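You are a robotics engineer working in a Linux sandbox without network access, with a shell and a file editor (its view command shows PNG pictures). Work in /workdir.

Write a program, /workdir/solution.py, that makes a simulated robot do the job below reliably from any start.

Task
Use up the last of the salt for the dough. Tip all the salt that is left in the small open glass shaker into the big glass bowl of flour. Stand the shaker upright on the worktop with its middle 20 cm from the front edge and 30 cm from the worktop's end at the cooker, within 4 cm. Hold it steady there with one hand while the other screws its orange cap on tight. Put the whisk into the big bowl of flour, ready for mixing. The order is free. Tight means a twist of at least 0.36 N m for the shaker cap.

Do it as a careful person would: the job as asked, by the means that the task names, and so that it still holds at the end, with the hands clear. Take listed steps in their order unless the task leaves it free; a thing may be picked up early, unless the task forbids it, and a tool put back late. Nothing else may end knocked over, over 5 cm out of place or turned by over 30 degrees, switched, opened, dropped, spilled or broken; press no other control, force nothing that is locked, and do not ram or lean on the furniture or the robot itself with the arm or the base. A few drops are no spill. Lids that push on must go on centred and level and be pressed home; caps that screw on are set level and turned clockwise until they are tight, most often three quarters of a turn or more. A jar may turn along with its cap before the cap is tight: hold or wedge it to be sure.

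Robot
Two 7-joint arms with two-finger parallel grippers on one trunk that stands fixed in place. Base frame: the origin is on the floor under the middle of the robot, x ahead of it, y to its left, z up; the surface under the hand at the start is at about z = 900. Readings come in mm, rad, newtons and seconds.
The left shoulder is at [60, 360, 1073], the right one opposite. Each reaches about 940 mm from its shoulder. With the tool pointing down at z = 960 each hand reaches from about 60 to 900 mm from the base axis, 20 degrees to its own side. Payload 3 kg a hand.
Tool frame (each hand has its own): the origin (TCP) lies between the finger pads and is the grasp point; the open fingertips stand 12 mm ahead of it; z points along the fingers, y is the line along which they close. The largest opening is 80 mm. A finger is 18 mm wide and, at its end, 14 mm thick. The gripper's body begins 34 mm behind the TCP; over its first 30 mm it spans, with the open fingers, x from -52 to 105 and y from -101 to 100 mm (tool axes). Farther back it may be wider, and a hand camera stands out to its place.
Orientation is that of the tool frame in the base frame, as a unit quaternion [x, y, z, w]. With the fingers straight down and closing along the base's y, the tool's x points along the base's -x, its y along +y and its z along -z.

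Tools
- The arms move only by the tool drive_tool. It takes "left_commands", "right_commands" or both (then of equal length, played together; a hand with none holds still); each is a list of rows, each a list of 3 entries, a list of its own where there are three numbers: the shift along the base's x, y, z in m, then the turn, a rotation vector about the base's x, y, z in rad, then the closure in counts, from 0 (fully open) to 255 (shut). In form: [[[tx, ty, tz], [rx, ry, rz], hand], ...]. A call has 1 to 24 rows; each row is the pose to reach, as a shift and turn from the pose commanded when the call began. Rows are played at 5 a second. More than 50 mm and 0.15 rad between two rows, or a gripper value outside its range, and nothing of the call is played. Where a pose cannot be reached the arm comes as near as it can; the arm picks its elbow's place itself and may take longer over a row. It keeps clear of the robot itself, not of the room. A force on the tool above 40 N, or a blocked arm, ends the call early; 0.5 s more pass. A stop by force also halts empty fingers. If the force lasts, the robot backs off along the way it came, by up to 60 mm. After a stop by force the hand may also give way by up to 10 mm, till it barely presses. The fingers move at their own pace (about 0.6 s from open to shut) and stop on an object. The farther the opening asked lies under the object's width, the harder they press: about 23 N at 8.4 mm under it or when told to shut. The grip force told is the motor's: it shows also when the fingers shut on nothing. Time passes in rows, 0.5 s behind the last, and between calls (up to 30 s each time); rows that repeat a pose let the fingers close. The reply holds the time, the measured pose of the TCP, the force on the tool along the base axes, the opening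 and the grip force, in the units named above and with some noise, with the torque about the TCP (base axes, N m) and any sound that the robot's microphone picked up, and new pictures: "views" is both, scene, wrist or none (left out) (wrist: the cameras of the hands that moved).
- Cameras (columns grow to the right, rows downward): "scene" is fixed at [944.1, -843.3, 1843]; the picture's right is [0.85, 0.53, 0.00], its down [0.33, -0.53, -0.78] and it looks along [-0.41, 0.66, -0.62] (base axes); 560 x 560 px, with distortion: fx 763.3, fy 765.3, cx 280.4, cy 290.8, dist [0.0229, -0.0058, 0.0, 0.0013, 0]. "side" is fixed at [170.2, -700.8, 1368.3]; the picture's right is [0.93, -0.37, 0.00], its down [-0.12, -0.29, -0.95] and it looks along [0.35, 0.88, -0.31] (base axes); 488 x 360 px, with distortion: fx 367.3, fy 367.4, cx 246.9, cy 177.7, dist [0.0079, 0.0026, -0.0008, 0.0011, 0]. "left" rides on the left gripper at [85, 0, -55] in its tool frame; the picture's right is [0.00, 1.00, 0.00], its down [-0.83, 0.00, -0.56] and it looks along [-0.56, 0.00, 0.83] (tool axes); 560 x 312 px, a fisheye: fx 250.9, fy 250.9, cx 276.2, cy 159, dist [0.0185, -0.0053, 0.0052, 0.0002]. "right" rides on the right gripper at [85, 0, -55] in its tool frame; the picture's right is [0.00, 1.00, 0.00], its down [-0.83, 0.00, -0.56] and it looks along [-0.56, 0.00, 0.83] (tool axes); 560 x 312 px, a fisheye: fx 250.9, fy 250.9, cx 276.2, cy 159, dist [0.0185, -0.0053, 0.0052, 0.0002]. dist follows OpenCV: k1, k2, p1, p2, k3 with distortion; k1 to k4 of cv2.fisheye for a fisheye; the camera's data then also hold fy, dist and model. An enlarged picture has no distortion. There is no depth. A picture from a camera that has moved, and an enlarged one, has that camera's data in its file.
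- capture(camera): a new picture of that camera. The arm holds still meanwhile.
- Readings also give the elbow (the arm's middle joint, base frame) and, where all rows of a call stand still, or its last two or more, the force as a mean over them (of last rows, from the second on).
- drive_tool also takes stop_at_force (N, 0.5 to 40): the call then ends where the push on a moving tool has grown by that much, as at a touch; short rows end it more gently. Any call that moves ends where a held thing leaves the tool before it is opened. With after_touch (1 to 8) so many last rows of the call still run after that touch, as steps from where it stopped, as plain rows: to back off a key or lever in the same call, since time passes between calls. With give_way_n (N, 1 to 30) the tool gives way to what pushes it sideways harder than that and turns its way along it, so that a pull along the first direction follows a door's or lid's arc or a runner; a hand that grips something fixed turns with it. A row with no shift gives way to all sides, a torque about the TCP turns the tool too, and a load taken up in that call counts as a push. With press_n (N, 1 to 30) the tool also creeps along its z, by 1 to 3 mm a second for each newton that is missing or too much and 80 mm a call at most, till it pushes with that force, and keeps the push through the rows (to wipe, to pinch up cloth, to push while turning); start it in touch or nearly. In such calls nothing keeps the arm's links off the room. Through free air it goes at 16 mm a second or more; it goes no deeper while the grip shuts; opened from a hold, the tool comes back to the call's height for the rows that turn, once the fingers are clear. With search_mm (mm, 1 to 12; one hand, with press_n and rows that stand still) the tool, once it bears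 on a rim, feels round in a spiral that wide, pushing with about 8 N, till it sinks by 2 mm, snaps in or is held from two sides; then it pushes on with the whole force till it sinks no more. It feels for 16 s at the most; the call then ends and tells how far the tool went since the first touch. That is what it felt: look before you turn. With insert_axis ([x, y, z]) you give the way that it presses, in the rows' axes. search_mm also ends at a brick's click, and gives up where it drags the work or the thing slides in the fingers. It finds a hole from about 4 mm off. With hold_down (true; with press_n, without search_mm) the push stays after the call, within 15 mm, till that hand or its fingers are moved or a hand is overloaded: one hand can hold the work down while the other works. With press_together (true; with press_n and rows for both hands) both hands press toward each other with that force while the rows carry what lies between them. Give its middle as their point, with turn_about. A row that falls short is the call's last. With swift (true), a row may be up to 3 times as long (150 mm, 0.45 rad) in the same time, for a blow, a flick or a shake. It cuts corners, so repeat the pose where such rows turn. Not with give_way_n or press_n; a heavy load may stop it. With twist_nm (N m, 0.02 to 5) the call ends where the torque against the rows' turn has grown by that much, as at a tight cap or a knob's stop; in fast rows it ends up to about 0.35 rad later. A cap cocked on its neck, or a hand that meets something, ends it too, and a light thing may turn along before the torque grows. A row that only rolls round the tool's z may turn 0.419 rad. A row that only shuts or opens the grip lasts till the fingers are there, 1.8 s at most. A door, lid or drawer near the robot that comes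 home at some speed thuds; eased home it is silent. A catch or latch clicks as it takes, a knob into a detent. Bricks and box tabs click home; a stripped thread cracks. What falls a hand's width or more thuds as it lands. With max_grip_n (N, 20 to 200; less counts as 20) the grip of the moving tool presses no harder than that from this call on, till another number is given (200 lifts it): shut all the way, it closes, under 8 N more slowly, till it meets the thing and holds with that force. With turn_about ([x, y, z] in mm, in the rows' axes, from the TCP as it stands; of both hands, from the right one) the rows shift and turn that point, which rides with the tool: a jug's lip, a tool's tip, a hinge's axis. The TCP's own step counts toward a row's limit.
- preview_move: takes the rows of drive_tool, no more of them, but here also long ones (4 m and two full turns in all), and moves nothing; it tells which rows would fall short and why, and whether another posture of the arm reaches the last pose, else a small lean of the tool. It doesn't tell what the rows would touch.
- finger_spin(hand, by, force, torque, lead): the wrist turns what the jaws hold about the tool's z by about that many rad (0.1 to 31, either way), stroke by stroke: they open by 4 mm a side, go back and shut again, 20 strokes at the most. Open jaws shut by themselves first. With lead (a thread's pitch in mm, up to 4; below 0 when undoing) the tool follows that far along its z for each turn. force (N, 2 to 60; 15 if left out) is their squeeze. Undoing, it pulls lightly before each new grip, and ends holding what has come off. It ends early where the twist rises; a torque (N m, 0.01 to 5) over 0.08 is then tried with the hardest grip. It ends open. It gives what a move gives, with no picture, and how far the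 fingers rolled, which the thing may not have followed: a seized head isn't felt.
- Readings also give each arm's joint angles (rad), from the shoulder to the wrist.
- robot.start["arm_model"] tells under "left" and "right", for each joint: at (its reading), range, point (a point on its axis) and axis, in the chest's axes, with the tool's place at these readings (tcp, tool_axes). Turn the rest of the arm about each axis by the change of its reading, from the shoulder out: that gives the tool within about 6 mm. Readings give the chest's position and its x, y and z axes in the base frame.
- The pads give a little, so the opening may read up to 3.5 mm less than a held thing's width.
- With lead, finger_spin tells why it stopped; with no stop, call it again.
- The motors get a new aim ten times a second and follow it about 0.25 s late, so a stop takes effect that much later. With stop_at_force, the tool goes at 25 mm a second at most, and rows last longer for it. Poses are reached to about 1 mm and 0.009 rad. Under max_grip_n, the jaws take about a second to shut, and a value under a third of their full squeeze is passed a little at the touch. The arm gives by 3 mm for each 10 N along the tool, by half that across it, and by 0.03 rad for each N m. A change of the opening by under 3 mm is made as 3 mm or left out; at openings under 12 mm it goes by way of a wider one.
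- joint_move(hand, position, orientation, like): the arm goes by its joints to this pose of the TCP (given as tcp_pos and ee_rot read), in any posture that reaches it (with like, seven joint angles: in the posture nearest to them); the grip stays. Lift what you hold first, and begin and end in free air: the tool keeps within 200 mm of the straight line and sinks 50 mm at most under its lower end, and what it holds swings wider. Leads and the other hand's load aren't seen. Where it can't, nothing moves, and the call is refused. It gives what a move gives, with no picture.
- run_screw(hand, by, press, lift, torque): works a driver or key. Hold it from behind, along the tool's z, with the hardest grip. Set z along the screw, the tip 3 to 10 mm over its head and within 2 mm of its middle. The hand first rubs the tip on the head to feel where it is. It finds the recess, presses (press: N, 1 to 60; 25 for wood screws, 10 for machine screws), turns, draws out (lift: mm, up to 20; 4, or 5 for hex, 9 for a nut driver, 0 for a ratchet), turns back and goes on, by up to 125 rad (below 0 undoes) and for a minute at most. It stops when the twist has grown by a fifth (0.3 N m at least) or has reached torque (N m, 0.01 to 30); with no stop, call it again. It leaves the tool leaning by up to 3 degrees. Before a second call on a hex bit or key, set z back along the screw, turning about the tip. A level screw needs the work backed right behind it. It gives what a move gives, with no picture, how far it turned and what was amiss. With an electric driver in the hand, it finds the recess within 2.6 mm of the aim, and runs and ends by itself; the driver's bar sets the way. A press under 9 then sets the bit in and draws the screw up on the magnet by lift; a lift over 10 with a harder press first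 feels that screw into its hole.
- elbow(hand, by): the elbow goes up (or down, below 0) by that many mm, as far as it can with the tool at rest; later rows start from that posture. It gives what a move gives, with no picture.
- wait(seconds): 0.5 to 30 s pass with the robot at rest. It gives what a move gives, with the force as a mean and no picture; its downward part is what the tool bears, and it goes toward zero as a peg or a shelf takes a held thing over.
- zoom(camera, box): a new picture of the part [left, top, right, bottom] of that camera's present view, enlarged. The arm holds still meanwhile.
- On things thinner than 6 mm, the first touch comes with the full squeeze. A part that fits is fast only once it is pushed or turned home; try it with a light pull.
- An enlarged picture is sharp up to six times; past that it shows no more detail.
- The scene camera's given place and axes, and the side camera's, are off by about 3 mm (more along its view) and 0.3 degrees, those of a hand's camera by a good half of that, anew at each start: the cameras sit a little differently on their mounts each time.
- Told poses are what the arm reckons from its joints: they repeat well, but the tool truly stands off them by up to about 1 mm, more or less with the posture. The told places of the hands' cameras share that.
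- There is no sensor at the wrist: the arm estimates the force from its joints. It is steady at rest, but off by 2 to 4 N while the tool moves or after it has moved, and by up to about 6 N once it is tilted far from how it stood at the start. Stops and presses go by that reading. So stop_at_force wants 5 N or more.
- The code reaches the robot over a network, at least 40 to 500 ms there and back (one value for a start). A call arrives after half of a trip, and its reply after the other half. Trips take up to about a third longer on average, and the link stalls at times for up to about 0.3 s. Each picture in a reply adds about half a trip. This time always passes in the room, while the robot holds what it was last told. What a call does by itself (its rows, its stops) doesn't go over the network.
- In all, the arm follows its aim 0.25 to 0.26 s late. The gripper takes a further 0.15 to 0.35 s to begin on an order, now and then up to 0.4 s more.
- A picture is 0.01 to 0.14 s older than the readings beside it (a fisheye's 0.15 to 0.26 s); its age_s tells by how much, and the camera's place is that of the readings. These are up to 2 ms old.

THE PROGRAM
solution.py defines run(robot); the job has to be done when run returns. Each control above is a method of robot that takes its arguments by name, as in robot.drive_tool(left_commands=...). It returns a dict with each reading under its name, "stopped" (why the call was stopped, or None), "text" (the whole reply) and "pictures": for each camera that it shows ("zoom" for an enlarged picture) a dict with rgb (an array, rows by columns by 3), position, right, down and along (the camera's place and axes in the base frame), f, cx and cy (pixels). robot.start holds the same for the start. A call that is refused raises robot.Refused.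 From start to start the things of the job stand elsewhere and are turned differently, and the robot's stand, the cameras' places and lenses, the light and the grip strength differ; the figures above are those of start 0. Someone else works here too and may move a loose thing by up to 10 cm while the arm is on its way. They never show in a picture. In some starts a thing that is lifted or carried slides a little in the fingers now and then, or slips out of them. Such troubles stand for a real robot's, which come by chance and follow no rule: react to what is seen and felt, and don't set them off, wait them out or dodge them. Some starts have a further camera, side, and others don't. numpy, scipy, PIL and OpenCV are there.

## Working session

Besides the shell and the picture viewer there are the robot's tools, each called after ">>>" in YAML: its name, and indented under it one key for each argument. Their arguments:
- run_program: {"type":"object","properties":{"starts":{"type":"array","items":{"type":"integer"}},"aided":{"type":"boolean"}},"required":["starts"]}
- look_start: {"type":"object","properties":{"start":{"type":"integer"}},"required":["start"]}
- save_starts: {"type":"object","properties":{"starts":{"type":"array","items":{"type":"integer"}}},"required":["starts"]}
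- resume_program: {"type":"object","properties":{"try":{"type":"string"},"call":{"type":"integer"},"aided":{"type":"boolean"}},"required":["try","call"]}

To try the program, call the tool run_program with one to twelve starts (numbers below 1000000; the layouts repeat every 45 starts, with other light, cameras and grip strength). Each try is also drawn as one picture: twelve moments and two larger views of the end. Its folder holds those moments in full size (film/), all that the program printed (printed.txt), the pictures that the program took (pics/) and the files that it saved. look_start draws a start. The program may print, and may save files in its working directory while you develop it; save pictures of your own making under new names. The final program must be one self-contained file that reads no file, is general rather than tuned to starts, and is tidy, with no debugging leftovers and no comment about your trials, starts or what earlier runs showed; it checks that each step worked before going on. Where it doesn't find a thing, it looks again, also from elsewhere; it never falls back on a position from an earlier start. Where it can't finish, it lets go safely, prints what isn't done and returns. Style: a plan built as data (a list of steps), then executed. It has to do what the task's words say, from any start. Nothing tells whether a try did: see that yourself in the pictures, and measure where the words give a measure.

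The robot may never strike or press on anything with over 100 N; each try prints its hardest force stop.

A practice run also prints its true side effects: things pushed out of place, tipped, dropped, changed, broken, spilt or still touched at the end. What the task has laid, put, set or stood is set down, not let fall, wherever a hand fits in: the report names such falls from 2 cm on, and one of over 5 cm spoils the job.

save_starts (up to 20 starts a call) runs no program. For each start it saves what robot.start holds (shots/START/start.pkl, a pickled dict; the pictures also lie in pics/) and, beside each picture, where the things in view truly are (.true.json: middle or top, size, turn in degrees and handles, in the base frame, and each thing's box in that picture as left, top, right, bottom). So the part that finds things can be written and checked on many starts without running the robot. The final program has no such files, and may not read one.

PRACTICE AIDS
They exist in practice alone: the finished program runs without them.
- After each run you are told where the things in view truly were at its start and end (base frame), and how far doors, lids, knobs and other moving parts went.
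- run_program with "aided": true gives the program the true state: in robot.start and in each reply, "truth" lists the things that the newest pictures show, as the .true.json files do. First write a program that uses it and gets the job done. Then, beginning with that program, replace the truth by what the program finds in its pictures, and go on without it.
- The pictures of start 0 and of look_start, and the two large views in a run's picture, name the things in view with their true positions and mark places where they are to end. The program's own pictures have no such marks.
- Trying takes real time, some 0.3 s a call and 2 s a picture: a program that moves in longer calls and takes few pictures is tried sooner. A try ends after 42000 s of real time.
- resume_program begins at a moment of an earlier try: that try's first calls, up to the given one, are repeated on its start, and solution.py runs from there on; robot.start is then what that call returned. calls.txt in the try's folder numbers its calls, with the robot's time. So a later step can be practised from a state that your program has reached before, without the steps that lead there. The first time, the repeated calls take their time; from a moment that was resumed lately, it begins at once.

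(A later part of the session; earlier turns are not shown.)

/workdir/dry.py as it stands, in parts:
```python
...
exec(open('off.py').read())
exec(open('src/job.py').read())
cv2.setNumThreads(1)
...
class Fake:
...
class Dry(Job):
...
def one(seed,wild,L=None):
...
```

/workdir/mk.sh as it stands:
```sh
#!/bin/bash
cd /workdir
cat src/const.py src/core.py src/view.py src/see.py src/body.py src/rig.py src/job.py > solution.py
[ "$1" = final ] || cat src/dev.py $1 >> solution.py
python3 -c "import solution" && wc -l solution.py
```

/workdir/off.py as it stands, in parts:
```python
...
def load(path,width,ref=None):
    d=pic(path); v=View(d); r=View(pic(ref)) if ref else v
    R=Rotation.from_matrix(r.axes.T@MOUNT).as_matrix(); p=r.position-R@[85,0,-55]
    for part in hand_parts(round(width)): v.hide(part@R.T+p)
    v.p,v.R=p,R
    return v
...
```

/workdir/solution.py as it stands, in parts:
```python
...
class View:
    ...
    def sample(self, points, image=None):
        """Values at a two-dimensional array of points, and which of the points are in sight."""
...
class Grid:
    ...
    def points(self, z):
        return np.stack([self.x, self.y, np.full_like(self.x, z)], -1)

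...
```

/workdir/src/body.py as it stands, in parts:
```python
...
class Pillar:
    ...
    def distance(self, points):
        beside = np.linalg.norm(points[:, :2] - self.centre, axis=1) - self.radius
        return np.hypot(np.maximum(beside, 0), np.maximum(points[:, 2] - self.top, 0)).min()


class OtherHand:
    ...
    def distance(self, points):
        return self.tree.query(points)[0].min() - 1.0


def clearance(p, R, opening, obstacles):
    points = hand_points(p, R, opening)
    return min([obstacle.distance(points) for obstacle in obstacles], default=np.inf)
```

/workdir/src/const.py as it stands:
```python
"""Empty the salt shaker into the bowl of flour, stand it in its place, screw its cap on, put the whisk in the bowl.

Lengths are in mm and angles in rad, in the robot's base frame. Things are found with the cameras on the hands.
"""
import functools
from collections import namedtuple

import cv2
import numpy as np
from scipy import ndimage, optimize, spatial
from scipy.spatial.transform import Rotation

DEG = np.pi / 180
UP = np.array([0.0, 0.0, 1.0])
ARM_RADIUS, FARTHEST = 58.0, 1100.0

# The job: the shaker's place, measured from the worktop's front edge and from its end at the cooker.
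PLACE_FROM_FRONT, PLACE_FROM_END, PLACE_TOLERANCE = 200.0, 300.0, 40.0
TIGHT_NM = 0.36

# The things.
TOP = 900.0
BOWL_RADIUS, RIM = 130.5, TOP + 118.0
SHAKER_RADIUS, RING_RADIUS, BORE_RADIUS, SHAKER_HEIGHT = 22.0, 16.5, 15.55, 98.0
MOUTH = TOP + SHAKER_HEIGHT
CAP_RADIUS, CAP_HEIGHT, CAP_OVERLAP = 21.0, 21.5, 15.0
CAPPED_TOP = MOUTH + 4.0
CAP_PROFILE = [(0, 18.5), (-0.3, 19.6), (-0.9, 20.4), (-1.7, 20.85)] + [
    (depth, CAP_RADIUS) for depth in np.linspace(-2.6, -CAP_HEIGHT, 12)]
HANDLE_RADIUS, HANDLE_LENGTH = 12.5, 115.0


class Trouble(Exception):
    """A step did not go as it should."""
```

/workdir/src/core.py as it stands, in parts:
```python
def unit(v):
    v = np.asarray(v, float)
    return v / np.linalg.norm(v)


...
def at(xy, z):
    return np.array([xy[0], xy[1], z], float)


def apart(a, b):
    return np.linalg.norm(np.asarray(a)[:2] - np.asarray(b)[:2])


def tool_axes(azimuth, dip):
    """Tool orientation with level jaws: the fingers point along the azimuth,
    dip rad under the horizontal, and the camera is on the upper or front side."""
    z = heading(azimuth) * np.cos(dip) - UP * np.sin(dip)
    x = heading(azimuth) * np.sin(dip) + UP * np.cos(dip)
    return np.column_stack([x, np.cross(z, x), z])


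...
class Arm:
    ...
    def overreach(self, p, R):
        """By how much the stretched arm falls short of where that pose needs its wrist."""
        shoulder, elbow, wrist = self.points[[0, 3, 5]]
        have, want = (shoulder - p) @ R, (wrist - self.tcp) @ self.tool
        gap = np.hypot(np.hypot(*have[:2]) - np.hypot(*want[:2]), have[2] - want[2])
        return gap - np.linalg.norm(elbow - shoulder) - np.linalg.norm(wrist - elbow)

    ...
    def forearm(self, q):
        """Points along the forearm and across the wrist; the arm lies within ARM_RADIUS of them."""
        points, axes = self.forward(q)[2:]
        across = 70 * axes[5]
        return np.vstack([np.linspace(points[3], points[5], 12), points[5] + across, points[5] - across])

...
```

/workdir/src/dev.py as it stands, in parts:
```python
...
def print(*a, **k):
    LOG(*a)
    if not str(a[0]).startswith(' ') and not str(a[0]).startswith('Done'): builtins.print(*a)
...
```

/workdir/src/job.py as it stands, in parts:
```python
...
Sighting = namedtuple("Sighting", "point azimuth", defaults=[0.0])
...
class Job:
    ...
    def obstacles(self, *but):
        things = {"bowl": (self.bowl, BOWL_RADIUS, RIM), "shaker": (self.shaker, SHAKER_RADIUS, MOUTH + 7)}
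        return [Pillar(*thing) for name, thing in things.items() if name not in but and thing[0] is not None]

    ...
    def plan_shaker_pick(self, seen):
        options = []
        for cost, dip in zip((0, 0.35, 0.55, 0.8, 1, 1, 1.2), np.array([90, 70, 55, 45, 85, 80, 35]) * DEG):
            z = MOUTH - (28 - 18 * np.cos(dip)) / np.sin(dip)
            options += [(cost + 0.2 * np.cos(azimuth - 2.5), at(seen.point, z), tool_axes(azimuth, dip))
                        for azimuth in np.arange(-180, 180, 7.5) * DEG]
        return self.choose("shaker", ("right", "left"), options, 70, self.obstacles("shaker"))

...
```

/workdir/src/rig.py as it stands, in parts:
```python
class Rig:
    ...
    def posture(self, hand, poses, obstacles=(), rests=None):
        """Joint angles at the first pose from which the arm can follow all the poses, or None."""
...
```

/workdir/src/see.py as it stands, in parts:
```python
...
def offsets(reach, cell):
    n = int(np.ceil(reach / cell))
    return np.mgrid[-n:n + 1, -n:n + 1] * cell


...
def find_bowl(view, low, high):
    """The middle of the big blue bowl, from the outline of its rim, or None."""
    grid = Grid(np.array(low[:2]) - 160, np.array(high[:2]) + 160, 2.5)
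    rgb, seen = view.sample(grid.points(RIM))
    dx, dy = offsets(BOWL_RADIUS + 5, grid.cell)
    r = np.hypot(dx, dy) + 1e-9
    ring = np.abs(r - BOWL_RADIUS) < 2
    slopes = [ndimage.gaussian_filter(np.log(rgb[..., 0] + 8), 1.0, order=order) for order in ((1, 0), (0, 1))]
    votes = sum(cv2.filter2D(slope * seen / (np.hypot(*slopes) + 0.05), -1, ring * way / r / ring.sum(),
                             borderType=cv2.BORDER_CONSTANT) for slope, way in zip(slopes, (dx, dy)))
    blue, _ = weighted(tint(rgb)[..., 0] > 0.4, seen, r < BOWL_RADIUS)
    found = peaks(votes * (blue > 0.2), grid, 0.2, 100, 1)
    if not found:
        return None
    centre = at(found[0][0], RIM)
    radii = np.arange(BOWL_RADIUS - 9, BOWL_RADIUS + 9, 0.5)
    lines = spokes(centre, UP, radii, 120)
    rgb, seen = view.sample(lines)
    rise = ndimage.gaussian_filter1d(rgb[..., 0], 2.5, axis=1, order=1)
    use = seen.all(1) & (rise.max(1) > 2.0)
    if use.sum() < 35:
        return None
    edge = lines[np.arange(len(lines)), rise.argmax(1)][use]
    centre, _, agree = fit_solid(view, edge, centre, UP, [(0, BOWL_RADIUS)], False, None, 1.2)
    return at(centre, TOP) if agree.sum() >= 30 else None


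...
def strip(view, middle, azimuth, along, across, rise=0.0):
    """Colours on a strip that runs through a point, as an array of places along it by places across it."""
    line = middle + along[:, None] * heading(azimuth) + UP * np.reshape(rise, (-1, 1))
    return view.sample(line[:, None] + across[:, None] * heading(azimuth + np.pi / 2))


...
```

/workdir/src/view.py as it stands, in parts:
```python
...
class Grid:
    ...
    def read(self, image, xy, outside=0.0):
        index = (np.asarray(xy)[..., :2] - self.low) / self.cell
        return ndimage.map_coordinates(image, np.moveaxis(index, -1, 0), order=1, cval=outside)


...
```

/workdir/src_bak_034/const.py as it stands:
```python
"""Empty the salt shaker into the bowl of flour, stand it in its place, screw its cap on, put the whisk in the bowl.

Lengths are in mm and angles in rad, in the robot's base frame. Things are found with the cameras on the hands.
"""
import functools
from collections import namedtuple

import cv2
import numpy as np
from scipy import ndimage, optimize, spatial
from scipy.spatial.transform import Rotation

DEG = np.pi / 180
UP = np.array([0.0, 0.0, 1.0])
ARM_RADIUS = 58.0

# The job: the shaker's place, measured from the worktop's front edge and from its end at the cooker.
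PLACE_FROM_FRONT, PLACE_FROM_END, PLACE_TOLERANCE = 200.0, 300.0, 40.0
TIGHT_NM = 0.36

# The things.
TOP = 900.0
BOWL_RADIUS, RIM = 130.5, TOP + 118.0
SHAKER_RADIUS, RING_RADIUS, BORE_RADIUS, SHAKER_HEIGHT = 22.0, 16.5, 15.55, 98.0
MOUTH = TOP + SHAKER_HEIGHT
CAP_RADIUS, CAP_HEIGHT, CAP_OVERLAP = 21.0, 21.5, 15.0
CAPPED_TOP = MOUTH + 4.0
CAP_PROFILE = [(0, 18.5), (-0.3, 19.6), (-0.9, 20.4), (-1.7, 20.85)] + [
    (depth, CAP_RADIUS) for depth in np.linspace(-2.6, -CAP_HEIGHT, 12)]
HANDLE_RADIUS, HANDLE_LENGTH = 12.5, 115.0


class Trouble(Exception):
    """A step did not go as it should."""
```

```bash
cd /workdir && sed -n '14,67p' runs/036_start89/log.txt | cut -c1-200; tail -32 runs/036_start84/log.txt | cut -c1-170
```

```text
    -> sight_bowl [501.4 156.8 900. ]
== bring_shaker
  [8] t10.7 drive_tool right n8 [580.3, -109.5, 1319.9] F[-1.3, -1.0, 0.6] w79.9 
  [9] tNone capture right
  [10] tNone zoom right
    -> sight_shaker Sighting(point=array([830.8,  14.1, 998. ]), azimuth=0.0)
  [11] tNone capture left
    -> sight_bowl [501.3 156.6 900. ]
    -> choose shaker right [830.8  14.1 976.4] [-15.  55.] [ 0.7  0.5 -0.   1.2 -0.5  1.1 -2.1] room 117
  [12] t17.9 joint_move right n0 [720.4, 44.0, 1210.6] F[-0.5, -0.5, 1.7] w79.9 
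  [13] t19.4 drive_tool right n3 [720.1, 44.1, 1210.1] F[-0.1, -0.5, 2.2] w79.9 
  [14] t21.4 drive_tool right n6 [830.7, 13.3, 1106.4] F[-1.1, -1.8, 0.7] w79.9 
  [15] tNone zoom right
    -> sight_shaker Sighting(point=array([835.8,  12.6, 998. ]), azimuth=0.0)
  [16] t23.7 drive_tool right n4 [835.6, 13.2, 1031.1] F[0.1, -1.1, 2.1] w79.9 
  [17] tNone zoom right
    -> sight_shaker Sighting(point=array([836.2,  11.8, 998. ]), azimuth=0.0)
  [18] t25.9 drive_tool right n3 [835.6, 13.3, 1031.4] F[0.0, -1.1, 2.3] w70.0 
  [19] t29.3 drive_tool right n13 [836.6, 11.6, 976.1] F[0.0, -2.3, 3.5] w70.0 stop_at_force=7
  [20] t31.1 drive_tool right n3 [836.6, 11.5, 976.3] F[0.1, -2.0, 3.5] w43.2 
  [21] tNone capture left
        TRUE salt shaker ([834.0, 12.0, 949.0], 0, -109.0)
    -> sight_bowl [501.5 156.9 900. ]
  [22] t33.4 drive_tool right n4 [836.4, 11.4, 1016.7] F[-0.4, -0.6, 2.2] w33.1  STOP stopped in row 4 (right hand): the held thing left the tool; the commanded pose is now the measured one
While trying to tip the salt into the bowl: the right hand was stopped: stopped in row 4 (right hand): the held thing left the tool; the commanded pose is now the measured one.
  [23] t34.8 drive_tool left n3 [479.5, 329.9, 1374.9] F[-1.9, 0.2, -1.5] w79.9 
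  [24] t36.9 drive_tool right n3 [836.5, 11.4, 1016.6] F[-0.4, -0.6, 2.0] w70.4 
  [25] t39.5 drive_tool right n9 [725.7, 40.7, 1210.6] F[-1.4, -2.6, 1.7] w70.4 
  [26] t43.1 joint_move right n0 [429.4, -400.4, 1349.7] F[-1.4, 0.6, -0.6] w70.4 
== bring_shaker
  [27] t45.7 drive_tool right n8 [580.1, -109.7, 1320.6] F[-1.2, -1.4, 0.0] w70.4 
  [28] tNone capture right
        TRUE salt shaker ([834.0, 10.0, 949.0], 0, -110.0)
  [29] tNone zoom right
    -> sight_shaker Sighting(point=array([831.1,  11.7, 998. ]), azimuth=0.0)
  [30] tNone capture left
    -> sight_bowl [501.4 156.6 900. ]
    -> choose shaker right [831.1  11.7 976.4] [-15.  55.] [ 0.7  0.5 -0.   1.2 -0.5  1.1 -2.1] room 118
  [31] t53.0 joint_move right n0 [720.5, 41.8, 1210.1] F[-2.7, -0.6, 2.9] w70.4 
  [32] t54.6 drive_tool right n3 [720.1, 41.7, 1210.0] F[-2.7, -0.9, 2.6] w79.9 
  [33] t56.7 drive_tool right n6 [831.1, 11.3, 1106.1] F[-0.1, -0.4, 1.0] w79.9 
  [34] tNone zoom right
    -> sight_shaker Sighting(point=array([835.6,  10. , 998. ]), azimuth=0.0)
  [35] t58.9 drive_tool right n4 [835.9, 10.1, 1032.1] F[-0.7, -1.3, 2.5] w79.9 
  [36] tNone zoom right
    -> sight_shaker Sighting(point=array([836.3,   9.4, 998. ]), azimuth=0.0)
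  [37] t61.3 drive_tool right n3 [835.9, 10.1, 1031.7] F[-0.8, -1.1, 2.5] w70.0 
  [38] t64.7 drive_tool right n13 [836.5, 9.6, 976.5] F[-1.5, -0.7, 3.1] w70.0 stop_at_force=7
  [39] t66.5 drive_tool right n3 [836.5, 9.6, 976.3] F[-1.5, -0.6, 3.0] w43.2 
  [40] tNone capture left
    -> sight_bowl [501.5 156.9 900. ]
  [41] t68.8 drive_tool right n4 [835.6, 9.5, 1016.1] F[-0.9, -4.6, 2.0] w43.2 
  [42] t72.2 drive_tool right n13 [598.7, -98.0, 1016.2] F[0.7, 1.0, 3.7] w43.2 
  [43] t74.8 drive_tool right n9 [598.1, -98.1, 980.5] F[-1.2, 0.0, 3.1] w43.2 stop_at_force=5
  [143] t337.3 drive_tool left n3 [856.8, 343.8, 1008.7] F[-0.2, 0.1, -0.4] w56.1 
  [144] t342.8 drive_tool left n22 [888.7, 342.9, 918.4] F[0.3, -0.2, 0.9] w56.1 stop_at_force=7
  [145] t344.9 drive_tool left n3 [888.7, 342.9, 918.6] F[0.1, -0.2, 1.0] w25.1 
== lift_whisk
  [146] tNone capture left
        TRUE whisk ([863.0, 301.0, 922.0], 5, -122.0)
  [147] t348.8 drive_tool left n11 [814.0, 343.4, 1091.5] F[-0.3, -0.9, -2.4] w25.1 
  [148] tNone capture left
        TRUE whisk ([788.0, 302.0, 1095.0], 5, -122.0)
KEPT 1.0
  [149] t351.2 drive_tool left n2 [815.5, 343.3, 1092.0] F[-0.7, -0.1, -2.4] w25.1 
== lay_whisk
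  [150] t355.6 drive_tool left n17 [811.2, 28.1, 1176.0] F[1.0, 0.7, -1.0] w25.1 
  [151] t357.6 drive_tool right n4 [400.2, -279.7, 1375.5] F[1.0, 1.7, -1.7] w79.9 
  [152] tNone capture right
        TRUE whisk ([775.0, 1.0, 1157.0], 23, -142.0)
    -> sight_bowl [742.1 -19.1 900. ]
  [153] t361.6 drive_tool left n10 [810.9, 34.3, 1056.1] F[0.9, 1.1, -0.9] w25.1 
  [154] t365.6 drive_tool left n15 [809.3, 34.1, 1017.1] F[2.2, -0.7, 0.9] w25.1 stop_at_force=5
  [155] t367.7 drive_tool left n3 [809.3, 34.0, 1017.0] F[1.6, -1.0, 0.8] w44.9 
  [156] t369.8 drive_tool left n5 [768.1, 1.4, 1063.6] F[1.1, -0.2, -0.5] w44.9 
== check_whisk
  [157] t371.9 drive_tool right n4 [430.1, -400.0, 1349.7] F[1.1, 0.7, -1.0] w79.9 
  [158] t374.6 drive_tool left n8 [651.4, -91.1, 1210.0] F[0.4, 0.7, 0.3] w44.9 
  [159] t378.1 joint_move left n0 [720.2, 310.3, 1229.7] F[0.1, -1.3, -1.8] w44.9 
  [160] tNone capture left
        TRUE whisk ([769.0, 2.0, 991.0], 22, -142.0)
HANDLE 0.85480344
Done: find the worktop's corner and the bowl.
Done: tip the salt into the bowl.
Done: stand the shaker in its place and screw its cap on.
Done: put the whisk into the bowl.
```

```bash
cd /workdir && (python3 dry.py 1000 1090 > /tmp/d1.txt &) ; python3 dry.py 1090 1180 > /tmp/d2.txt; sleep 20; cat /tmp/d1.txt /tmp/d2.txt | grep -c ' ok '; cat /tmp/d1.txt /tmp/d2.txt | grep -v ' ok '
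```

```text
152
1019 ['slant shaker'] | c [400, -500] b [590, 20] s [784, -13] cap [480, -200] w [472, 489] -83
1027 ['hop', "HAND (1, 'left', 'screw_cap')"] | c [400, -500] b [547, -19] s [900, 37] cap [480, -200] w [575, 278] -165
1032 ['FAIL bring_shaker: no hand can get at the shaker', 'FAIL bring_shaker: no hand can get at the shaker'] | c [400, -400] b [590, 120] s [924, 51] cap [480, -100] w [622, 442] -168
1058 ['FAIL bring_shaker: no hand can get at the shaker', 'FAIL bring_shaker: no hand can get at the shaker'] | c [450, -500] b [640, 20] s [836, -25] cap [530, -200] w [542, 526] -55
1065 ['FAIL bring_shaker: no hand can get at the shaker', 'FAIL bring_shaker: no hand can get at the shaker'] | c [450, -400] b [640, 120] s [934, 48] cap [530, -100] w [518, 379] -21
1066 ['slant shaker', "ARM (-2, 'right', 'bring_shaker')"] | c [450, -450] b [543, 74] s [920, 1] cap [530, -150] w [514, 509] -16
1074 ['slant shaker'] | c [400, -400] b [590, 120] s [922, 89] cap [480, -100] w [520, 495] -76
1077 ['slant shaker'] | c [400, -400] b [590, 120] s [918, 61] cap [480, -100] w [664, 412] 137
1093 ['slant shaker', "short 10 ('left', array([ 642., -152., 1144.]), 'bring_shaker')"] | c [450, -450] b [617, 102] s [802, 50] cap [530, -150] w [642, 387] 150
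1098 ["ARM (-1, 'right', 'bring_shaker')"] | c [400, -450] b [590, 70] s [902, -55] cap [480, -150] w [612, 468] 120
1107 ['FAIL bring_shaker: no hand can get at the shaker', 'FAIL bring_shaker: no hand can get at the shaker'] | c [450, -450] b [557, 105] s [938, -3] cap [530, -150] w [608, 585] -53
1110 ['FAIL set_cap: the left hand cannot bring its load to its place'] | c [400, -450] b [542, 31] s [860, 75] cap [480, -150] w [428, 413] 52
1115 ["HAND (0, 'left', 'screw_cap')"] | c [350, -500] b [474, -19] s [794, 22] cap [430, -200] w [623, 469] -148
1118 ['slant cap'] | c [450, -450] b [541, 31] s [743, -35] cap [530, -150] w [562, 381] -98
1122 ["short 13 ('left', array([ 625., -151., 1131.]), 'bring_shaker')"] | c [450, -400] b [613, 90] s [907, 138] cap [530, -100] w [539, 551] -26
1135 ['FAIL bring_shaker: no hand can get at the shaker', 'FAIL bring_shaker: no hand can get at the shaker'] | c [450, -450] b [585, 100] s [939, 0] cap [530, -150] w [620, 526] -131
1149 ['slant shaker'] | c [450, -450] b [622, 129] s [795, 39] cap [530, -150] w [478, 333] 68
```

```bash
cd /workdir && cat /tmp/d1.txt /tmp/d2.txt | wc -l; cat > t_hard.py <<'E'
import dry
from dry import *
rb=Fake(); job=Dry(rb); job.notes=[]
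cases=[((590,120),(924,51)),((640,20),(836,-25)),((640,120),(934,48)),((557,105),(938,-3)),((640,70),(835,40)),((640,70),(860,70)),((590,70),(790,70)),((640,120),(830,70))]
for b,s in cases:
    job.bowl=at(b,900); ob=job.obstacles('shaker'); res=[]
    try: job.plan_shaker_pick(Sighting(at(s,998))); now='planned'
    except Trouble: now='NONE'
    for hand in ('right','left'):
      arm=job.rig.arms[hand]
      for dip in np.arange(10,121,5)*DEG:
        for up in (0,6):
          z=MOUTH-(28-18*np.cos(dip))/np.sin(dip)+up if dip>30*DEG else 970+up
          for az in np.arange(-180,180,5)*DEG:
            p,R=at(s,z),tool_axes(az,dip)
            if arm.overreach(p,R)>0: continue
            c=clearance(p,R,60,ob)
            if c>0: res.append((c,hand,round(np.degrees(dip)),round(np.degrees(az)),up,p,R))
    res.sort(key=lambda r:-r[0]); out=[]
    for c,hand,d,a,up,p,R in res[:150]:
        q=job.rig.posture(hand,[(p,R)])
        if q is not None:
            f=ob[0].distance(job.rig.arms[hand].forearm(q))
            out.append((round(min(c,f-ARM_RADIUS)),round(c),round(f),hand[0],d,a,up,round(job.rig.arms[hand].overreach(p,R))))
    print(b,s,now,len(res),sorted(out,reverse=True)[:4],flush=True)
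E
python3 t_hard.py
```

```text
180
(590, 120) (924, 51) NONE 197 [(12, 96, 70, 'l', 50, -30, 6, -1), (11, 94, 69, 'l', 50, -25, 6, -2), (8, 92, 66, 'l', 50, -20, 6, -2), (6, 93, 64, 'l', 50, -30, 0, -1)]
(640, 20) (836, -25) NONE 45 [(8, 8, 136, 'r', 75, 15, 6, -7), (7, 7, 130, 'r', 75, 15, 0, -8), (6, 6, 135, 'r', 75, 10, 6, -6), (5, 5, 138, 'r', 75, 20, 6, -8)]
(640, 120) (934, 48) NONE 86 [(-30, 36, 28, 'l', 40, -20, 6, -6), (-36, 38, 22, 'l', 40, -25, 6, -6), (-36, 31, 22, 'l', 40, -20, 0, -6), (-38, 36, 20, 'l', 40, -15, 6, -6)]
(557, 105) (938, -3) NONE 0 []
(640, 70) (835, 40) NONE 32 [(5, 5, 135, 'l', 75, -40, 6, -12), (5, 5, 133, 'l', 75, 20, 6, -1), (4, 4, 135, 'l', 75, -35, 6, -13), (4, 4, 129, 'l', 75, -40, 0, -13)]
(640, 70) (860, 70) planned 141 [(25, 25, 133, 'l', 75, -25, 6, -2), (25, 25, 132, 'l', 75, -30, 6, -1), (24, 24, 133, 'l', 75, -20, 6, -2), (24, 24, 130, 'l', 75, -5, 6, 0)]
(590, 70) (790, 70) planned 222 [(20, 20, 151, 'l', 95, 30, 6, -2), (20, 20, 149, 'l', 95, 30, 0, -3), (19, 19, 148, 'l', 95, 25, 6, 0), (19, 19, 146, 'l', 95, 25, 0, -1)]
(640, 120) (830, 70) planned 60 [(8, 8, 146, 'l', 80, -45, 6, -10), (8, 8, 145, 'l', 80, 15, 6, -6), (7, 7, 148, 'l', 80, -15, 6, -13), (7, 7, 146, 'l', 80, -40, 6, -11)]
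```

```bash
cd /workdir && python3 - <<'E'
s=open('src/job.py').read()
a='''        for cost, dip in zip((0, 0.35, 0.55, 0.8, 1, 1, 1.2), np.array([90, 70, 55, 45, 85, 80, 35]) * DEG):
'''
b='''        for degrees in range(35, 96, 5):
            cost, dip = {90: 0, 70: 0.35, 55: 0.55, 45: 0.8}.get(degrees, 1.2), degrees * DEG
'''
assert s.count(a)==1
open('src/job.py','w').write(s.replace(a,b))
E
cat > t_hard2.py <<'E'
import dry
from dry import *
cases=[((400,-400),(590,120),(924,51)),((450,-500),(640,20),(836,-25)),((450,-450),(640,70),(835,40)),((450,-450),(640,70),(860,70)),((400,-450),(590,70),(790,70)),((450,-400),(640,120),(830,70)),((450,-500),(640,20),(840,-5)),((450,-500),(640,20),(860,0)),((450,-500),(640,20),(890,-10)),((450,-450),(640,70),(880,20)),((450,-450),(640,70),(900,-20)),((400,-450),(590,70),(915,40))]
for c,b,s in cases:
    c=at(c,900)
    one(0,False,dict(corner=c,bowl=at(b,900),shaker=at(s,998),cap=c+[80,300,21.5],whisk=Sighting(c+[100,900,14],1.)))
E
V=1 python3 t_hard2.py | sed -E "s/'shaker az[^']*', //g; s/'cap az[^']*', //g; s/'to \[[^']*\][^']*', //g; s/'skew.*\|//"
```

```text
0 ['slant shaker', 'l-30/50 room 92',  c [400, -400] b [590, 120] s [924, 51] cap [480, -100] w [500, 500] 57
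0 ['slant shaker', 'r15/75 room 6',  c [450, -500] b [640, 20] s [836, -25] cap [530, -200] w [550, 400] 57
0 ['FAIL bring_shaker: no hand can get at the shaker', 'slant shaker', 'l-38/75 room 4',  c [450, -450] b [640, 70] s [835, 40] cap [530, -150] w [550, 450] 57
0 ['l-23/65 room 11',  c [450, -450] b [640, 70] s [860, 70] cap [530, -150] w [550, 450] 57
0 ['l-30/80 room 10',  c [400, -450] b [590, 70] s [790, 70] cap [480, -150] w [500, 450] 57
0 ['slant shaker', 'l-45/80 room 6',  c [450, -400] b [640, 120] s [830, 70] cap [530, -100] w [550, 500] 57
0 ['FAIL bring_shaker: no hand can get at the shaker', 'slant shaker', 'r23/70 room 4',  c [450, -500] b [640, 20] s [840, -5] cap [530, -200] w [550, 400] 57
0 ['r23/60 room 9',  c [450, -500] b [640, 20] s [860, 0] cap [530, -200] w [550, 400] 57
0 ['r23/50 room 13',  c [450, -500] b [640, 20] s [890, -10] cap [530, -200] w [550, 400] 57
0 ['l-30/55 room 24',  c [450, -450] b [640, 70] s [880, 20] cap [530, -150] w [550, 450] 57
0 ['r60/35 room 37',  c [450, -450] b [640, 70] s [900, -20] cap [530, -150] w [550, 450] 57
0 ['slant shaker', 'l-30/50 room 81',  c [400, -450] b [590, 70] s [915, 40] cap [480, -150] w [500, 450] 57
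```

```bash
cd /workdir && cat > t_bias.py <<'E'
exec(open('off.py').read())
def truth(s):
    for f in glob.glob(f'shots/{s%45}/pics/*.true.json'):
        for t in json.load(open(f))['things']:
            if t['name']=='glass mixing bowl': return at(t['centre'],900)
files=[]
for d in sorted(glob.glob('runs/03[0246]_start*')):
    s=int(d.split('start')[1]); ps=sorted(glob.glob(d+'/pics/*_right.png')+glob.glob(d+'/pics/*_left.png'))
    ps=[p for p in ps if int(os.path.basename(p)[:3])>2]
    files+=[(s,p) for p in ps[:9 if s==39 else 3]]
V=[(truth(s),load(p,80)) for s,p in files]
R0=RIM
for dz in (0,3,5,7):
    RIM=R0-dz; E=[]
    for b,v in V:
        f=find_bowl(v,b-100,b+100)
        if f is not None:
            u=unit(at(b-v.position,0)); E.append([(f-b)@u,np.linalg.norm(f-b),apart(b,v.position)/(v.position[2]-RIM)])
    E=np.array(E); print(dz,len(E),len(V),'radial mean',E[:,0].mean().round(2),'rms',np.sqrt((E[:,1]**2).mean()).round(2),'max',E[:,1].max().round(1),'slope',np.polyfit(E[:,2],E[:,0],1))
E
python3 t_bias.py
```

```text
0 66 66 radial mean -4.39 rms 6.13 max 10.7 slope [-5.78 -0.22]
3 66 66 radial mean -2.19 rms 4.35 max 8.0 slope [-3.33  0.2 ]
5 66 66 radial mean -0.76 rms 3.69 max 6.6 slope [-1.49  0.3 ]
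7 66 66 radial mean 0.74 rms 3.73 max 7.7 slope [-0.35  0.99]
```

```bash
cd /workdir && python3 - <<'E'
s=open('src/see.py').read()
def rep(a,b,n=1):
    global s
    assert s.count(a)==n,(a,s.count(a))
    s=s.replace(a,b)
rep('''    rgb, seen = view.sample(grid.points(RIM))
    dx, dy = offsets(BOWL_RADIUS + 5''','''    rgb, seen = view.sample(grid.points(RIM_BEAD))
    dx, dy = offsets(BOWL_RADIUS + 5''')
rep("centre = at(found[0][0], RIM)","centre = at(found[0][0], RIM_BEAD)")
open('src/see.py','w').write(s)
s=open('src/const.py').read()
rep("BOWL_RADIUS, RIM = 130.5, TOP + 118.0","BOWL_RADIUS, RIM, RIM_BEAD = 130.5, TOP + 118.0, TOP + 113.0")
open('src/const.py','w').write(s)
E
./mk.sh final; awk 'length>120' solution.py; python3 -m pyflakes solution.py 2>&1 | head; cp solution.py keep_037.py
cat > chk.py <<'E'
import sys,glob,re
for d in sorted(glob.glob(f'runs/{sys.argv[1]}_start*'),key=lambda d:int(d.split('start')[1])):
    t=open(d+'/printed.txt').read().strip().split('\n')
    print(d.split('start')[1],'layout',int(d.split('start')[1])%45,sum(l.startswith('Done') for l in t),[l[-90:] for l in t if not l.startswith('Done')])
E
python3 -c "
print([45*k+l for k,l in zip(range(101,113),(39,37,44,27,32,0,11,43,31,38,10,15))])"
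```

```text
1466 solution.py
python3.13: No module named pyflakes
[4584, 4627, 4679, 4707, 4757, 4770, 4826, 4903, 4936, 4988, 5005, 5055]
```

>>> run_program:
  starts: [4584,4627,4679,4707,4757,4770,4826,4903,4936,4988,5005,5055]

```text
start 4584: the program ran to its end; ended at 302 s after 160 calls; force stops 0; side effects: none; picture: runs/037_start4584/film.png
truly, at the start (base frame, mm): salt shaker middle [904.0, -292.0, 949.0], turned 144.0 degrees; glass mixing bowl middle [750.0, -14.0, 959.0], turned -135.0 degrees; worktop front top [866.0, 195.0, 900.0], turned -135.0 degrees; whisk middle [862.0, 302.0, 922.0], turned -122.0 degrees
truly, at the end (base frame, mm): salt shaker middle [594.0, -183.0, 949.0], turned -172.0 degrees; glass mixing bowl middle [750.0, -14.0, 959.0], turned -135.0 degrees; worktop front top [866.0, 195.0, 900.0], turned -135.0 degrees; whisk middle [778.0, 8.0, 994.0], turned -142.0 degrees; shaker cap middle [594.0, -183.0, 991.0], turned 157.0 degrees
truly, parts that move: kitchen scale tare button slides from 0 (shut) to 2 (open) mm: -0 at the start, -0 to -0 on the way, -0 at the end; top baking unit drawer slides from 0 (shut) to 475 (open) mm: 0 at the start, 0 to 0 on the way, 0 at the end; second baking unit drawer slides from 0 (shut) to 475 (open) mm: 0 at the start, 0 to 0 on the way, 0 at the end; cooker front left knob turns from 180 (shut) to 0 (open) degrees: 180 at the start, 180 to 180 on the way, 180 at the end; right baking cupboard door turns from 0 (shut) to 108 (open) degrees: 0 at the start, 0 to 0 on the way, 0 at the end
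Done: find the worktop's corner and the bowl.
Done: tip the salt into the bowl.
Done: stand the shaker in its place and screw its cap on.
Done: put the whisk into the bowl.

start 4627: the program ran to its end; ended at 278 s after 155 calls; force stops 0; side effects: none; picture: runs/037_start4627/film.png
truly, at the start (base frame, mm): salt shaker middle [909.0, -15.0, 949.0], turned -68.0 degrees; glass mixing bowl middle [590.0, 70.0, 959.0], turned -90.0 degrees; worktop front top [525.0, 300.0, 900.0], turned -90.0 degrees; whisk middle [506.0, 480.0, 922.0], turned -30.0 degrees; shaker cap middle [480.0, -150.0, 911.0], turned -90.0 degrees
truly, at the end (base frame, mm): salt shaker middle [605.0, -163.0, 949.0], turned -66.0 degrees; glass mixing bowl middle [590.0, 70.0, 959.0], turned -90.0 degrees; worktop front top [525.0, 300.0, 900.0], turned -90.0 degrees; whisk middle [594.0, 92.0, 991.0], turned -102.0 degrees
truly, parts that move: kitchen scale tare button slides from 0 (shut) to 2 (open) mm: -0 at the start, -0 to -0 on the way, -0 at the end; top baking unit drawer slides from 0 (shut) to 475 (open) mm: 0 at the start, 0 to 0 on the way, 0 at the end; second baking unit drawer slides from 0 (shut) to 475 (open) mm: 0 at the start, 0 to 0 on the way, 0 at the end; cooker front left knob turns from 180 (shut) to 0 (open) degrees: 180 at the start, 180 to 180 on the way, 180 at the end; right baking cupboard door turns from 0 (shut) to 108 (open) degrees: 0 at the start, 0 to 0 on the way, 0 at the end
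Done: find the worktop's corner and the bowl.
Done: tip the salt into the bowl.
Done: stand the shaker in its place and screw its cap on.
Done: put the whisk into the bowl.

start 4679: the program ran to its end; ended at 308 s after 172 calls; force stops 0; side effects: none; picture: runs/037_start4679/film.png
truly, at the start (base frame, mm): salt shaker middle [834.0, 13.0, 949.0], turned -109.0 degrees; glass mixing bowl middle [503.0, 157.0, 959.0], turned -172.0 degrees; worktop front top [525.0, 350.0, 900.0], turned -90.0 degrees; whisk middle [520.0, 503.0, 922.0], turned -66.0 degrees; shaker cap middle [480.0, -100.0, 911.0], turned -90.0 degrees
truly, at the end (base frame, mm): salt shaker middle [597.0, -98.0, 949.0], turned -126.0 degrees; glass mixing bowl middle [503.0, 157.0, 959.0], turned -172.0 degrees; worktop front top [525.0, 350.0, 900.0], turned -90.0 degrees; whisk middle [510.0, 178.0, 992.0], turned -106.0 degrees
truly, parts that move: kitchen scale tare button slides from 0 (shut) to 2 (open) mm: -0 at the start, -0 to -0 on the way, -0 at the end; top baking unit drawer slides from 0 (shut) to 475 (open) mm: 0 at the start, 0 to 0 on the way, 0 at the end; second baking unit drawer slides from 0 (shut) to 475 (open) mm: 0 at the start, 0 to 0 on the way, 0 at the end; cooker front left knob turns from 180 (shut) to 0 (open) degrees: 180 at the start, 180 to 180 on the way, 180 at the end; right baking cupboard door turns from 0 (shut) to 108 (open) degrees: 0 at the start, 0 to 0 on the way, 0 at the end
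While trying to tip the salt into the bowl: the right hand was stopped: stopped in row 10 (right hand): the held thing left the tool; the commanded pose is now the measured one.
Done: find the worktop's corner and the bowl.
Done: tip the salt into the bowl.
Done: stand the shaker in its place and screw its cap on.
Done: put the whisk into the bowl.

start 4707: the program ran to its end; ended at 283 s after 155 calls; force stops 0; side effects: none; picture: runs/037_start4707/film.png
truly, at the start (base frame, mm): salt shaker middle [770.0, -19.0, 949.0], turned 15.0 degrees; glass mixing bowl middle [590.0, 70.0, 959.0], turned -90.0 degrees; worktop front top [525.0, 300.0, 900.0], turned -90.0 degrees; whisk middle [511.0, 498.0, 922.0], turned -132.0 degrees; shaker cap middle [480.0, -150.0, 911.0], turned -90.0 degrees
truly, at the end (base frame, mm): salt shaker middle [603.0, -165.0, 949.0], turned 13.0 degrees; glass mixing bowl middle [590.0, 70.0, 959.0], turned -90.0 degrees; worktop front top [525.0, 300.0, 900.0], turned -90.0 degrees; whisk middle [600.0, 90.0, 991.0], turned -112.0 degrees
truly, parts that move: kitchen scale tare button slides from 0 (shut) to 2 (open) mm: -0 at the start, -0 to -0 on the way, -0 at the end; top baking unit drawer slides from 0 (shut) to 475 (open) mm: 0 at the start, 0 to 0 on the way, 0 at the end; second baking unit drawer slides from 0 (shut) to 475 (open) mm: 0 at the start, 0 to 0 on the way, 0 at the end; cooker front left knob turns from 180 (shut) to 0 (open) degrees: 180 at the start, 180 to 180 on the way, 180 at the end
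Done: find the worktop's corner and the bowl.
Done: tip the salt into the bowl.
Done: stand the shaker in its place and screw its cap on.
Done: put the whisk into the bowl.

start 4757: the program ran to its end; ended at 306 s after 155 calls; force stops 0; side effects: none; picture: runs/037_start4757/film.png
truly, at the start (base frame, mm): salt shaker middle [825.0, -86.0, 949.0], turned 150.0 degrees; glass mixing bowl middle [640.0, 20.0, 959.0], turned -90.0 degrees; worktop front top [575.0, 250.0, 900.0], turned -90.0 degrees; whisk middle [561.0, 320.0, 922.0], turned -164.0 degrees; kitchen scale tare button middle [752.0, 96.0, 919.0], slid to -0.0 (shut 0.0, open 2.0); kitchen scale middle [835.0, 155.0, 909.0], turned -87.0 degrees
truly, at the end (base frame, mm): salt shaker middle [646.0, -216.0, 949.0], turned -164.0 degrees; glass mixing bowl middle [640.0, 20.0, 959.0], turned -90.0 degrees; worktop front top [575.0, 250.0, 900.0], turned -90.0 degrees; whisk middle [649.0, 41.0, 991.0], turned -114.0 degrees; kitchen scale tare button middle [752.0, 96.0, 919.0], slid to -0.0 (shut 0.0, open 2.0); kitchen scale middle [835.0, 155.0, 909.0], turned -87.0 degrees; teaspoon middle [840.0, 300.0, 907.0], turned 2.0 degrees; pastry brush middle [850.0, 360.0, 906.0], turned -2.0 degrees
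truly, parts that move: kitchen scale tare button slides from 0 (shut) to 2 (open) mm: -0 at the start, -0 to -0 on the way, -0 at the end; top baking unit drawer slides from 0 (shut) to 475 (open) mm: 0 at the start, 0 to 0 on the way, 0 at the end; second baking unit drawer slides from 0 (shut) to 475 (open) mm: 0 at the start, 0 to 0 on the way, 0 at the end; cooker front left knob turns from 180 (shut) to 0 (open) degrees: 180 at the start, 180 to 180 on the way, 180 at the end; right baking cupboard door turns from 0 (shut) to 108 (open) degrees: 0 at the start, 0 to 0 on the way, 0 at the end
Done: find the worktop's corner and the bowl.
Done: tip the salt into the bowl.
Done: stand the shaker in its place and screw its cap on.
Done: put the whisk into the bowl.

start 4770: the program ran to its end; ended at 342 s after 173 calls; force stops 0; side effects: none; picture: runs/037_start4770/film.png
truly, at the start (base frame, mm): salt shaker middle [738.0, -44.0, 949.0], turned -180.0 degrees; glass mixing bowl middle [454.0, 34.0, 959.0], turned 171.0 degrees; worktop front top [475.0, 300.0, 900.0], turned -90.0 degrees; whisk middle [445.0, 413.0, 922.0], turned 154.0 degrees; shaker cap middle [430.0, -150.0, 911.0], turned -90.0 degrees
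truly, at the end (base frame, mm): salt shaker middle [557.0, -162.0, 949.0], turned 177.0 degrees; glass mixing bowl middle [454.0, 34.0, 959.0], turned 171.0 degrees; worktop front top [475.0, 300.0, 900.0], turned -90.0 degrees; whisk middle [463.0, 54.0, 990.0], turned -115.0 degrees; shaker cap middle [557.0, -162.0, 991.0], turned 179.0 degrees
truly, parts that move: kitchen scale tare button slides from 0 (shut) to 2 (open) mm: -0 at the start, -0 to -0 on the way, -0 at the end; top baking unit drawer slides from 0 (shut) to 475 (open) mm: 0 at the start, 0 to 0 on the way, 0 at the end; second baking unit drawer slides from 0 (shut) to 475 (open) mm: 0 at the start, 0 to 0 on the way, 0 at the end; cooker front left knob turns from 180 (shut) to 0 (open) degrees: 180 at the start, 180 to 180 on the way, 180 at the end; right baking cupboard door turns from 0 (shut) to 108 (open) degrees: 0 at the start, 0 to 0 on the way, 0 at the end
While trying to stand the shaker in its place and screw its cap on: joint_move was refused (it found no way there; nothing moved).
While trying to stand the shaker in its place and screw its cap on: joint_move was refused (it found no way there; nothing moved).
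Done: find the worktop's corner and the bowl.
Done: tip the salt into the bowl.
Done: stand the shaker in its place and screw its cap on.
Done: put the whisk into the bowl.

start 4826: the program ran to its end; ended at 306 s after 156 calls; force stops 0; side effects: none; picture: runs/037_start4826/film.png
truly, at the start (base frame, mm): salt shaker middle [711.0, -17.0, 949.0], turned -81.0 degrees; glass mixing bowl middle [540.0, 70.0, 959.0], turned -90.0 degrees; worktop front top [475.0, 300.0, 900.0], turned -90.0 degrees; whisk middle [490.0, 485.0, 922.0], turned 13.0 degrees; shaker cap middle [430.0, -150.0, 911.0], turned -90.0 degrees
truly, at the end (base frame, mm): salt shaker middle [550.0, -171.0, 949.0], turned -96.0 degrees; glass mixing bowl middle [540.0, 70.0, 959.0], turned -90.0 degrees; worktop front top [475.0, 300.0, 900.0], turned -90.0 degrees; whisk middle [545.0, 92.0, 991.0], turned -107.0 degrees; shaker cap middle [550.0, -171.0, 991.0], turned -173.0 degrees
truly, parts that move: kitchen scale tare button slides from 0 (shut) to 2 (open) mm: -0 at the start, -0 to -0 on the way, -0 at the end; top baking unit drawer slides from 0 (shut) to 475 (open) mm: 0 at the start, 0 to 0 on the way, 0 at the end; cooker front left knob turns from 180 (shut) to 0 (open) degrees: 180 at the start, 180 to 180 on the way, 180 at the end; cooker back left knob turns from 180 (shut) to 0 (open) degrees: 180 at the start, 180 to 180 on the way, 180 at the end; right baking cupboard door turns from 0 (shut) to 108 (open) degrees: 0 at the start, 0 to 0 on the way, 0 at the end
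Done: find the worktop's corner and the bowl.
Done: tip the salt into the bowl.
Done: stand the shaker in its place and screw its cap on.
Done: put the whisk into the bowl.

start 4903: the program ran to its end; ended at 340 s after 156 calls; force stops 0; side effects: none; picture: runs/037_start4903/film.png
truly, at the start (base frame, mm): salt shaker middle [604.0, -69.0, 949.0], turned 48.0 degrees; glass mixing bowl middle [540.0, 120.0, 959.0], turned -90.0 degrees; worktop front top [475.0, 350.0, 900.0], turned -90.0 degrees; whisk middle [464.0, 409.0, 922.0], turned 115.0 degrees; shaker cap middle [430.0, -100.0, 911.0], turned -90.0 degrees; kitchen scale tare button middle [652.0, 196.0, 919.0], slid to -0.0 (shut 0.0, open 2.0); kitchen scale middle [735.0, 255.0, 909.0], turned -87.0 degrees
truly, at the end (base frame, mm): salt shaker middle [552.0, -120.0, 949.0], turned 41.0 degrees; glass mixing bowl middle [540.0, 120.0, 959.0], turned -90.0 degrees; worktop front top [475.0, 350.0, 900.0], turned -90.0 degrees; whisk middle [549.0, 142.0, 990.0], turned -113.0 degrees
truly, parts that move: kitchen scale tare button slides from 0 (shut) to 2 (open) mm: -0 at the start, -0 to -0 on the way, -0 at the end; top baking unit drawer slides from 0 (shut) to 475 (open) mm: 0 at the start, 0 to 0 on the way, 0 at the end; second baking unit drawer slides from 0 (shut) to 475 (open) mm: 0 at the start, 0 to 0 on the way, 0 at the end; cooker front left knob turns from 180 (shut) to 0 (open) degrees: 180 at the start, 180 to 180 on the way, 180 at the end; right baking cupboard door turns from 0 (shut) to 108 (open) degrees: 0 at the start, 0 to 0 on the way, 0 at the end
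Done: find the worktop's corner and the bowl.
Done: tip the salt into the bowl.
Done: stand the shaker in its place and screw its cap on.
Done: put the whisk into the bowl.

start 4936: the program ran to its end; ended at 451 s after 338 calls; force stops 0; side effects: salt shaker tipped; something was spilt; picture: runs/037_start4936/film.png
truly, at the start (base frame, mm): salt shaker middle [759.0, 48.0, 949.0], turned 109.0 degrees; glass mixing bowl middle [540.0, 70.0, 959.0], turned -90.0 degrees; worktop front top [475.0, 300.0, 900.0], turned -90.0 degrees; whisk middle [514.0, 362.0, 922.0], turned 110.0 degrees; shaker cap middle [430.0, -150.0, 911.0], turned -90.0 degrees
truly, at the end (base frame, mm): salt shaker middle [539.0, -91.0, 922.0], turned -174.0 degrees; glass mixing bowl middle [540.0, 70.0, 959.0], turned -90.0 degrees; worktop front top [475.0, 300.0, 900.0], turned -90.0 degrees; whisk middle [550.0, 90.0, 989.0], turned -121.0 degrees
truly, parts that move: kitchen scale tare button slides from 0 (shut) to 2 (open) mm: -0 at the start, -0 to -0 on the way, -0 at the end; top baking unit drawer slides from 0 (shut) to 475 (open) mm: 0 at the start, 0 to 0 on the way, 0 at the end; second baking unit drawer slides from 0 (shut) to 475 (open) mm: 0 at the start, 0 to 0 on the way, 0 at the end; cooker front left knob turns from 180 (shut) to 0 (open) degrees: 180 at the start, 180 to 180 on the way, 180 at the end; right baking cupboard door turns from 0 (shut) to 108 (open) degrees: 0 at the start, 0 to 0 on the way, 0 at the end
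While trying to tip the salt into the bowl: the right hand was stopped: stopped in row 8 (right hand): the held thing left the tool; the commanded pose is now the measured one.
While trying to tip the salt into the bowl: the right hand was stopped: stopped in row 10 (right hand): the held thing left the tool; the commanded pose is now the measured one.
While trying to tip the salt into the bowl: the shaker is no longer in its place.
While trying to tip the salt into the bowl: the shaker was not found.
While trying to tip the salt into the bowl: the shaker was not found.
While trying to tip the salt into the bowl: the shaker was not found.
While trying to tip the salt into the bowl: the shaker was not found.
While trying to tip the salt into the bowl: the shaker was not found.
Done: find the worktop's corner and the bowl.
NOT done: tip the salt into the bowl.
NOT done: stand the shaker in its place and screw its cap on.
Done: put the whisk into the bowl.

start 4988: the program ran to its end; ended at 321 s after 156 calls; force stops 0; side effects: none; picture: runs/037_start4988/film.png
truly, at the start (base frame, mm): salt shaker middle [723.0, -111.0, 949.0], turned 172.0 degrees; glass mixing bowl middle [525.0, 82.0, 959.0], turned 89.0 degrees; worktop front top [525.0, 300.0, 900.0], turned -90.0 degrees; whisk middle [533.0, 375.0, 922.0], turned 90.0 degrees
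truly, at the end (base frame, mm): salt shaker middle [596.0, -151.0, 949.0], turned 173.0 degrees; glass mixing bowl middle [525.0, 82.0, 959.0], turned 89.0 degrees; worktop front top [525.0, 300.0, 900.0], turned -90.0 degrees; whisk middle [539.0, 100.0, 990.0], turned -120.0 degrees
truly, parts that move: kitchen scale tare button slides from 0 (shut) to 2 (open) mm: -0 at the start, -0 to -0 on the way, -0 at the end; top baking unit drawer slides from 0 (shut) to 475 (open) mm: 0 at the start, 0 to 0 on the way, 0 at the end; cooker front left knob turns from 180 (shut) to 0 (open) degrees: 180 at the start, 180 to 180 on the way, 180 at the end; right baking cupboard door turns from 0 (shut) to 108 (open) degrees: 0 at the start, 0 to 0 on the way, 0 at the end
Done: find the worktop's corner and the bowl.
Done: tip the salt into the bowl.
Done: stand the shaker in its place and screw its cap on.
Done: put the whisk into the bowl.

start 5005: the program ran to its end; ended at 333 s after 156 calls; force stops 0; side effects: none; picture: runs/037_start5005/film.png
truly, at the start (base frame, mm): salt shaker middle [746.0, -226.0, 949.0], turned 32.0 degrees; glass mixing bowl middle [590.0, 20.0, 959.0], turned -90.0 degrees; worktop front top [525.0, 250.0, 900.0], turned -90.0 degrees; whisk middle [575.0, 321.0, 922.0], turned 83.0 degrees; kitchen scale tare button middle [702.0, 95.0, 919.0], slid to -0.0 (shut 0.0, open 2.0)
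truly, at the end (base frame, mm): salt shaker middle [598.0, -219.0, 949.0], turned 22.0 degrees; glass mixing bowl middle [590.0, 20.0, 959.0], turned -90.0 degrees; worktop front top [525.0, 250.0, 900.0], turned -90.0 degrees; whisk middle [599.0, 41.0, 991.0], turned -118.0 degrees; kitchen scale tare button middle [702.0, 95.0, 919.0], slid to -0.0 (shut 0.0, open 2.0); kitchen scale middle [785.0, 155.0, 909.0], turned -87.0 degrees; teaspoon middle [790.0, 300.0, 907.0], turned 2.0 degrees; pastry brush middle [800.0, 360.0, 906.0], turned -2.0 degrees; shaker cap middle [598.0, -219.0, 991.0], turned -160.0 degrees
truly, parts that move: kitchen scale tare button slides from 0 (shut) to 2 (open) mm: -0 at the start, -0 to -0 on the way, -0 at the end; top baking unit drawer slides from 0 (shut) to 475 (open) mm: 0 at the start, 0 to 0 on the way, 0 at the end; second baking unit drawer slides from 0 (shut) to 475 (open) mm: 0 at the start, 0 to 0 on the way, 0 at the end; cooker front left knob turns from 180 (shut) to 0 (open) degrees: 180 at the start, 180 to 180 on the way, 180 at the end; right baking cupboard door turns from 0 (shut) to 108 (open) degrees: 0 at the start, 0 to 0 on the way, 0 at the end
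Done: find the worktop's corner and the bowl.
Done: tip the salt into the bowl.
Done: stand the shaker in its place and screw its cap on.
Done: put the whisk into the bowl.

start 5055: the program ran to its end; ended at 346 s after 156 calls; force stops 0; side effects: none; picture: runs/037_start5055/film.png
truly, at the start (base frame, mm): salt shaker middle [869.0, -104.0, 949.0], turned -173.0 degrees; glass mixing bowl middle [590.0, 70.0, 959.0], turned -90.0 degrees; worktop front top [525.0, 300.0, 900.0], turned -90.0 degrees; whisk middle [520.0, 361.0, 922.0], turned 91.0 degrees; shaker cap middle [480.0, -150.0, 911.0], turned -90.0 degrees
truly, at the end (base frame, mm): salt shaker middle [601.0, -165.0, 949.0], turned -146.0 degrees; glass mixing bowl middle [590.0, 70.0, 959.0], turned -90.0 degrees; worktop front top [525.0, 300.0, 900.0], turned -90.0 degrees; whisk middle [601.0, 89.0, 990.0], turned -120.0 degrees
truly, parts that move: kitchen scale tare button slides from 0 (shut) to 2 (open) mm: -0 at the start, -0 to -0 on the way, -0 at the end; top baking unit drawer slides from 0 (shut) to 475 (open) mm: 0 at the start, 0 to 0 on the way, 0 at the end; second baking unit drawer slides from 0 (shut) to 475 (open) mm: 0 at the start, 0 to 0 on the way, 0 at the end; cooker front left knob turns from 180 (shut) to 0 (open) degrees: 180 at the start, 180 to 180 on the way, 180 at the end; right baking cupboard door turns from 0 (shut) to 108 (open) degrees: 0 at the start, 0 to 0 on the way, 0 at the end
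Done: find the worktop's corner and the bowl.
Done: tip the salt into the bowl.
Done: stand the shaker in its place and screw its cap on.
Done: put the whisk into the bowl.
```

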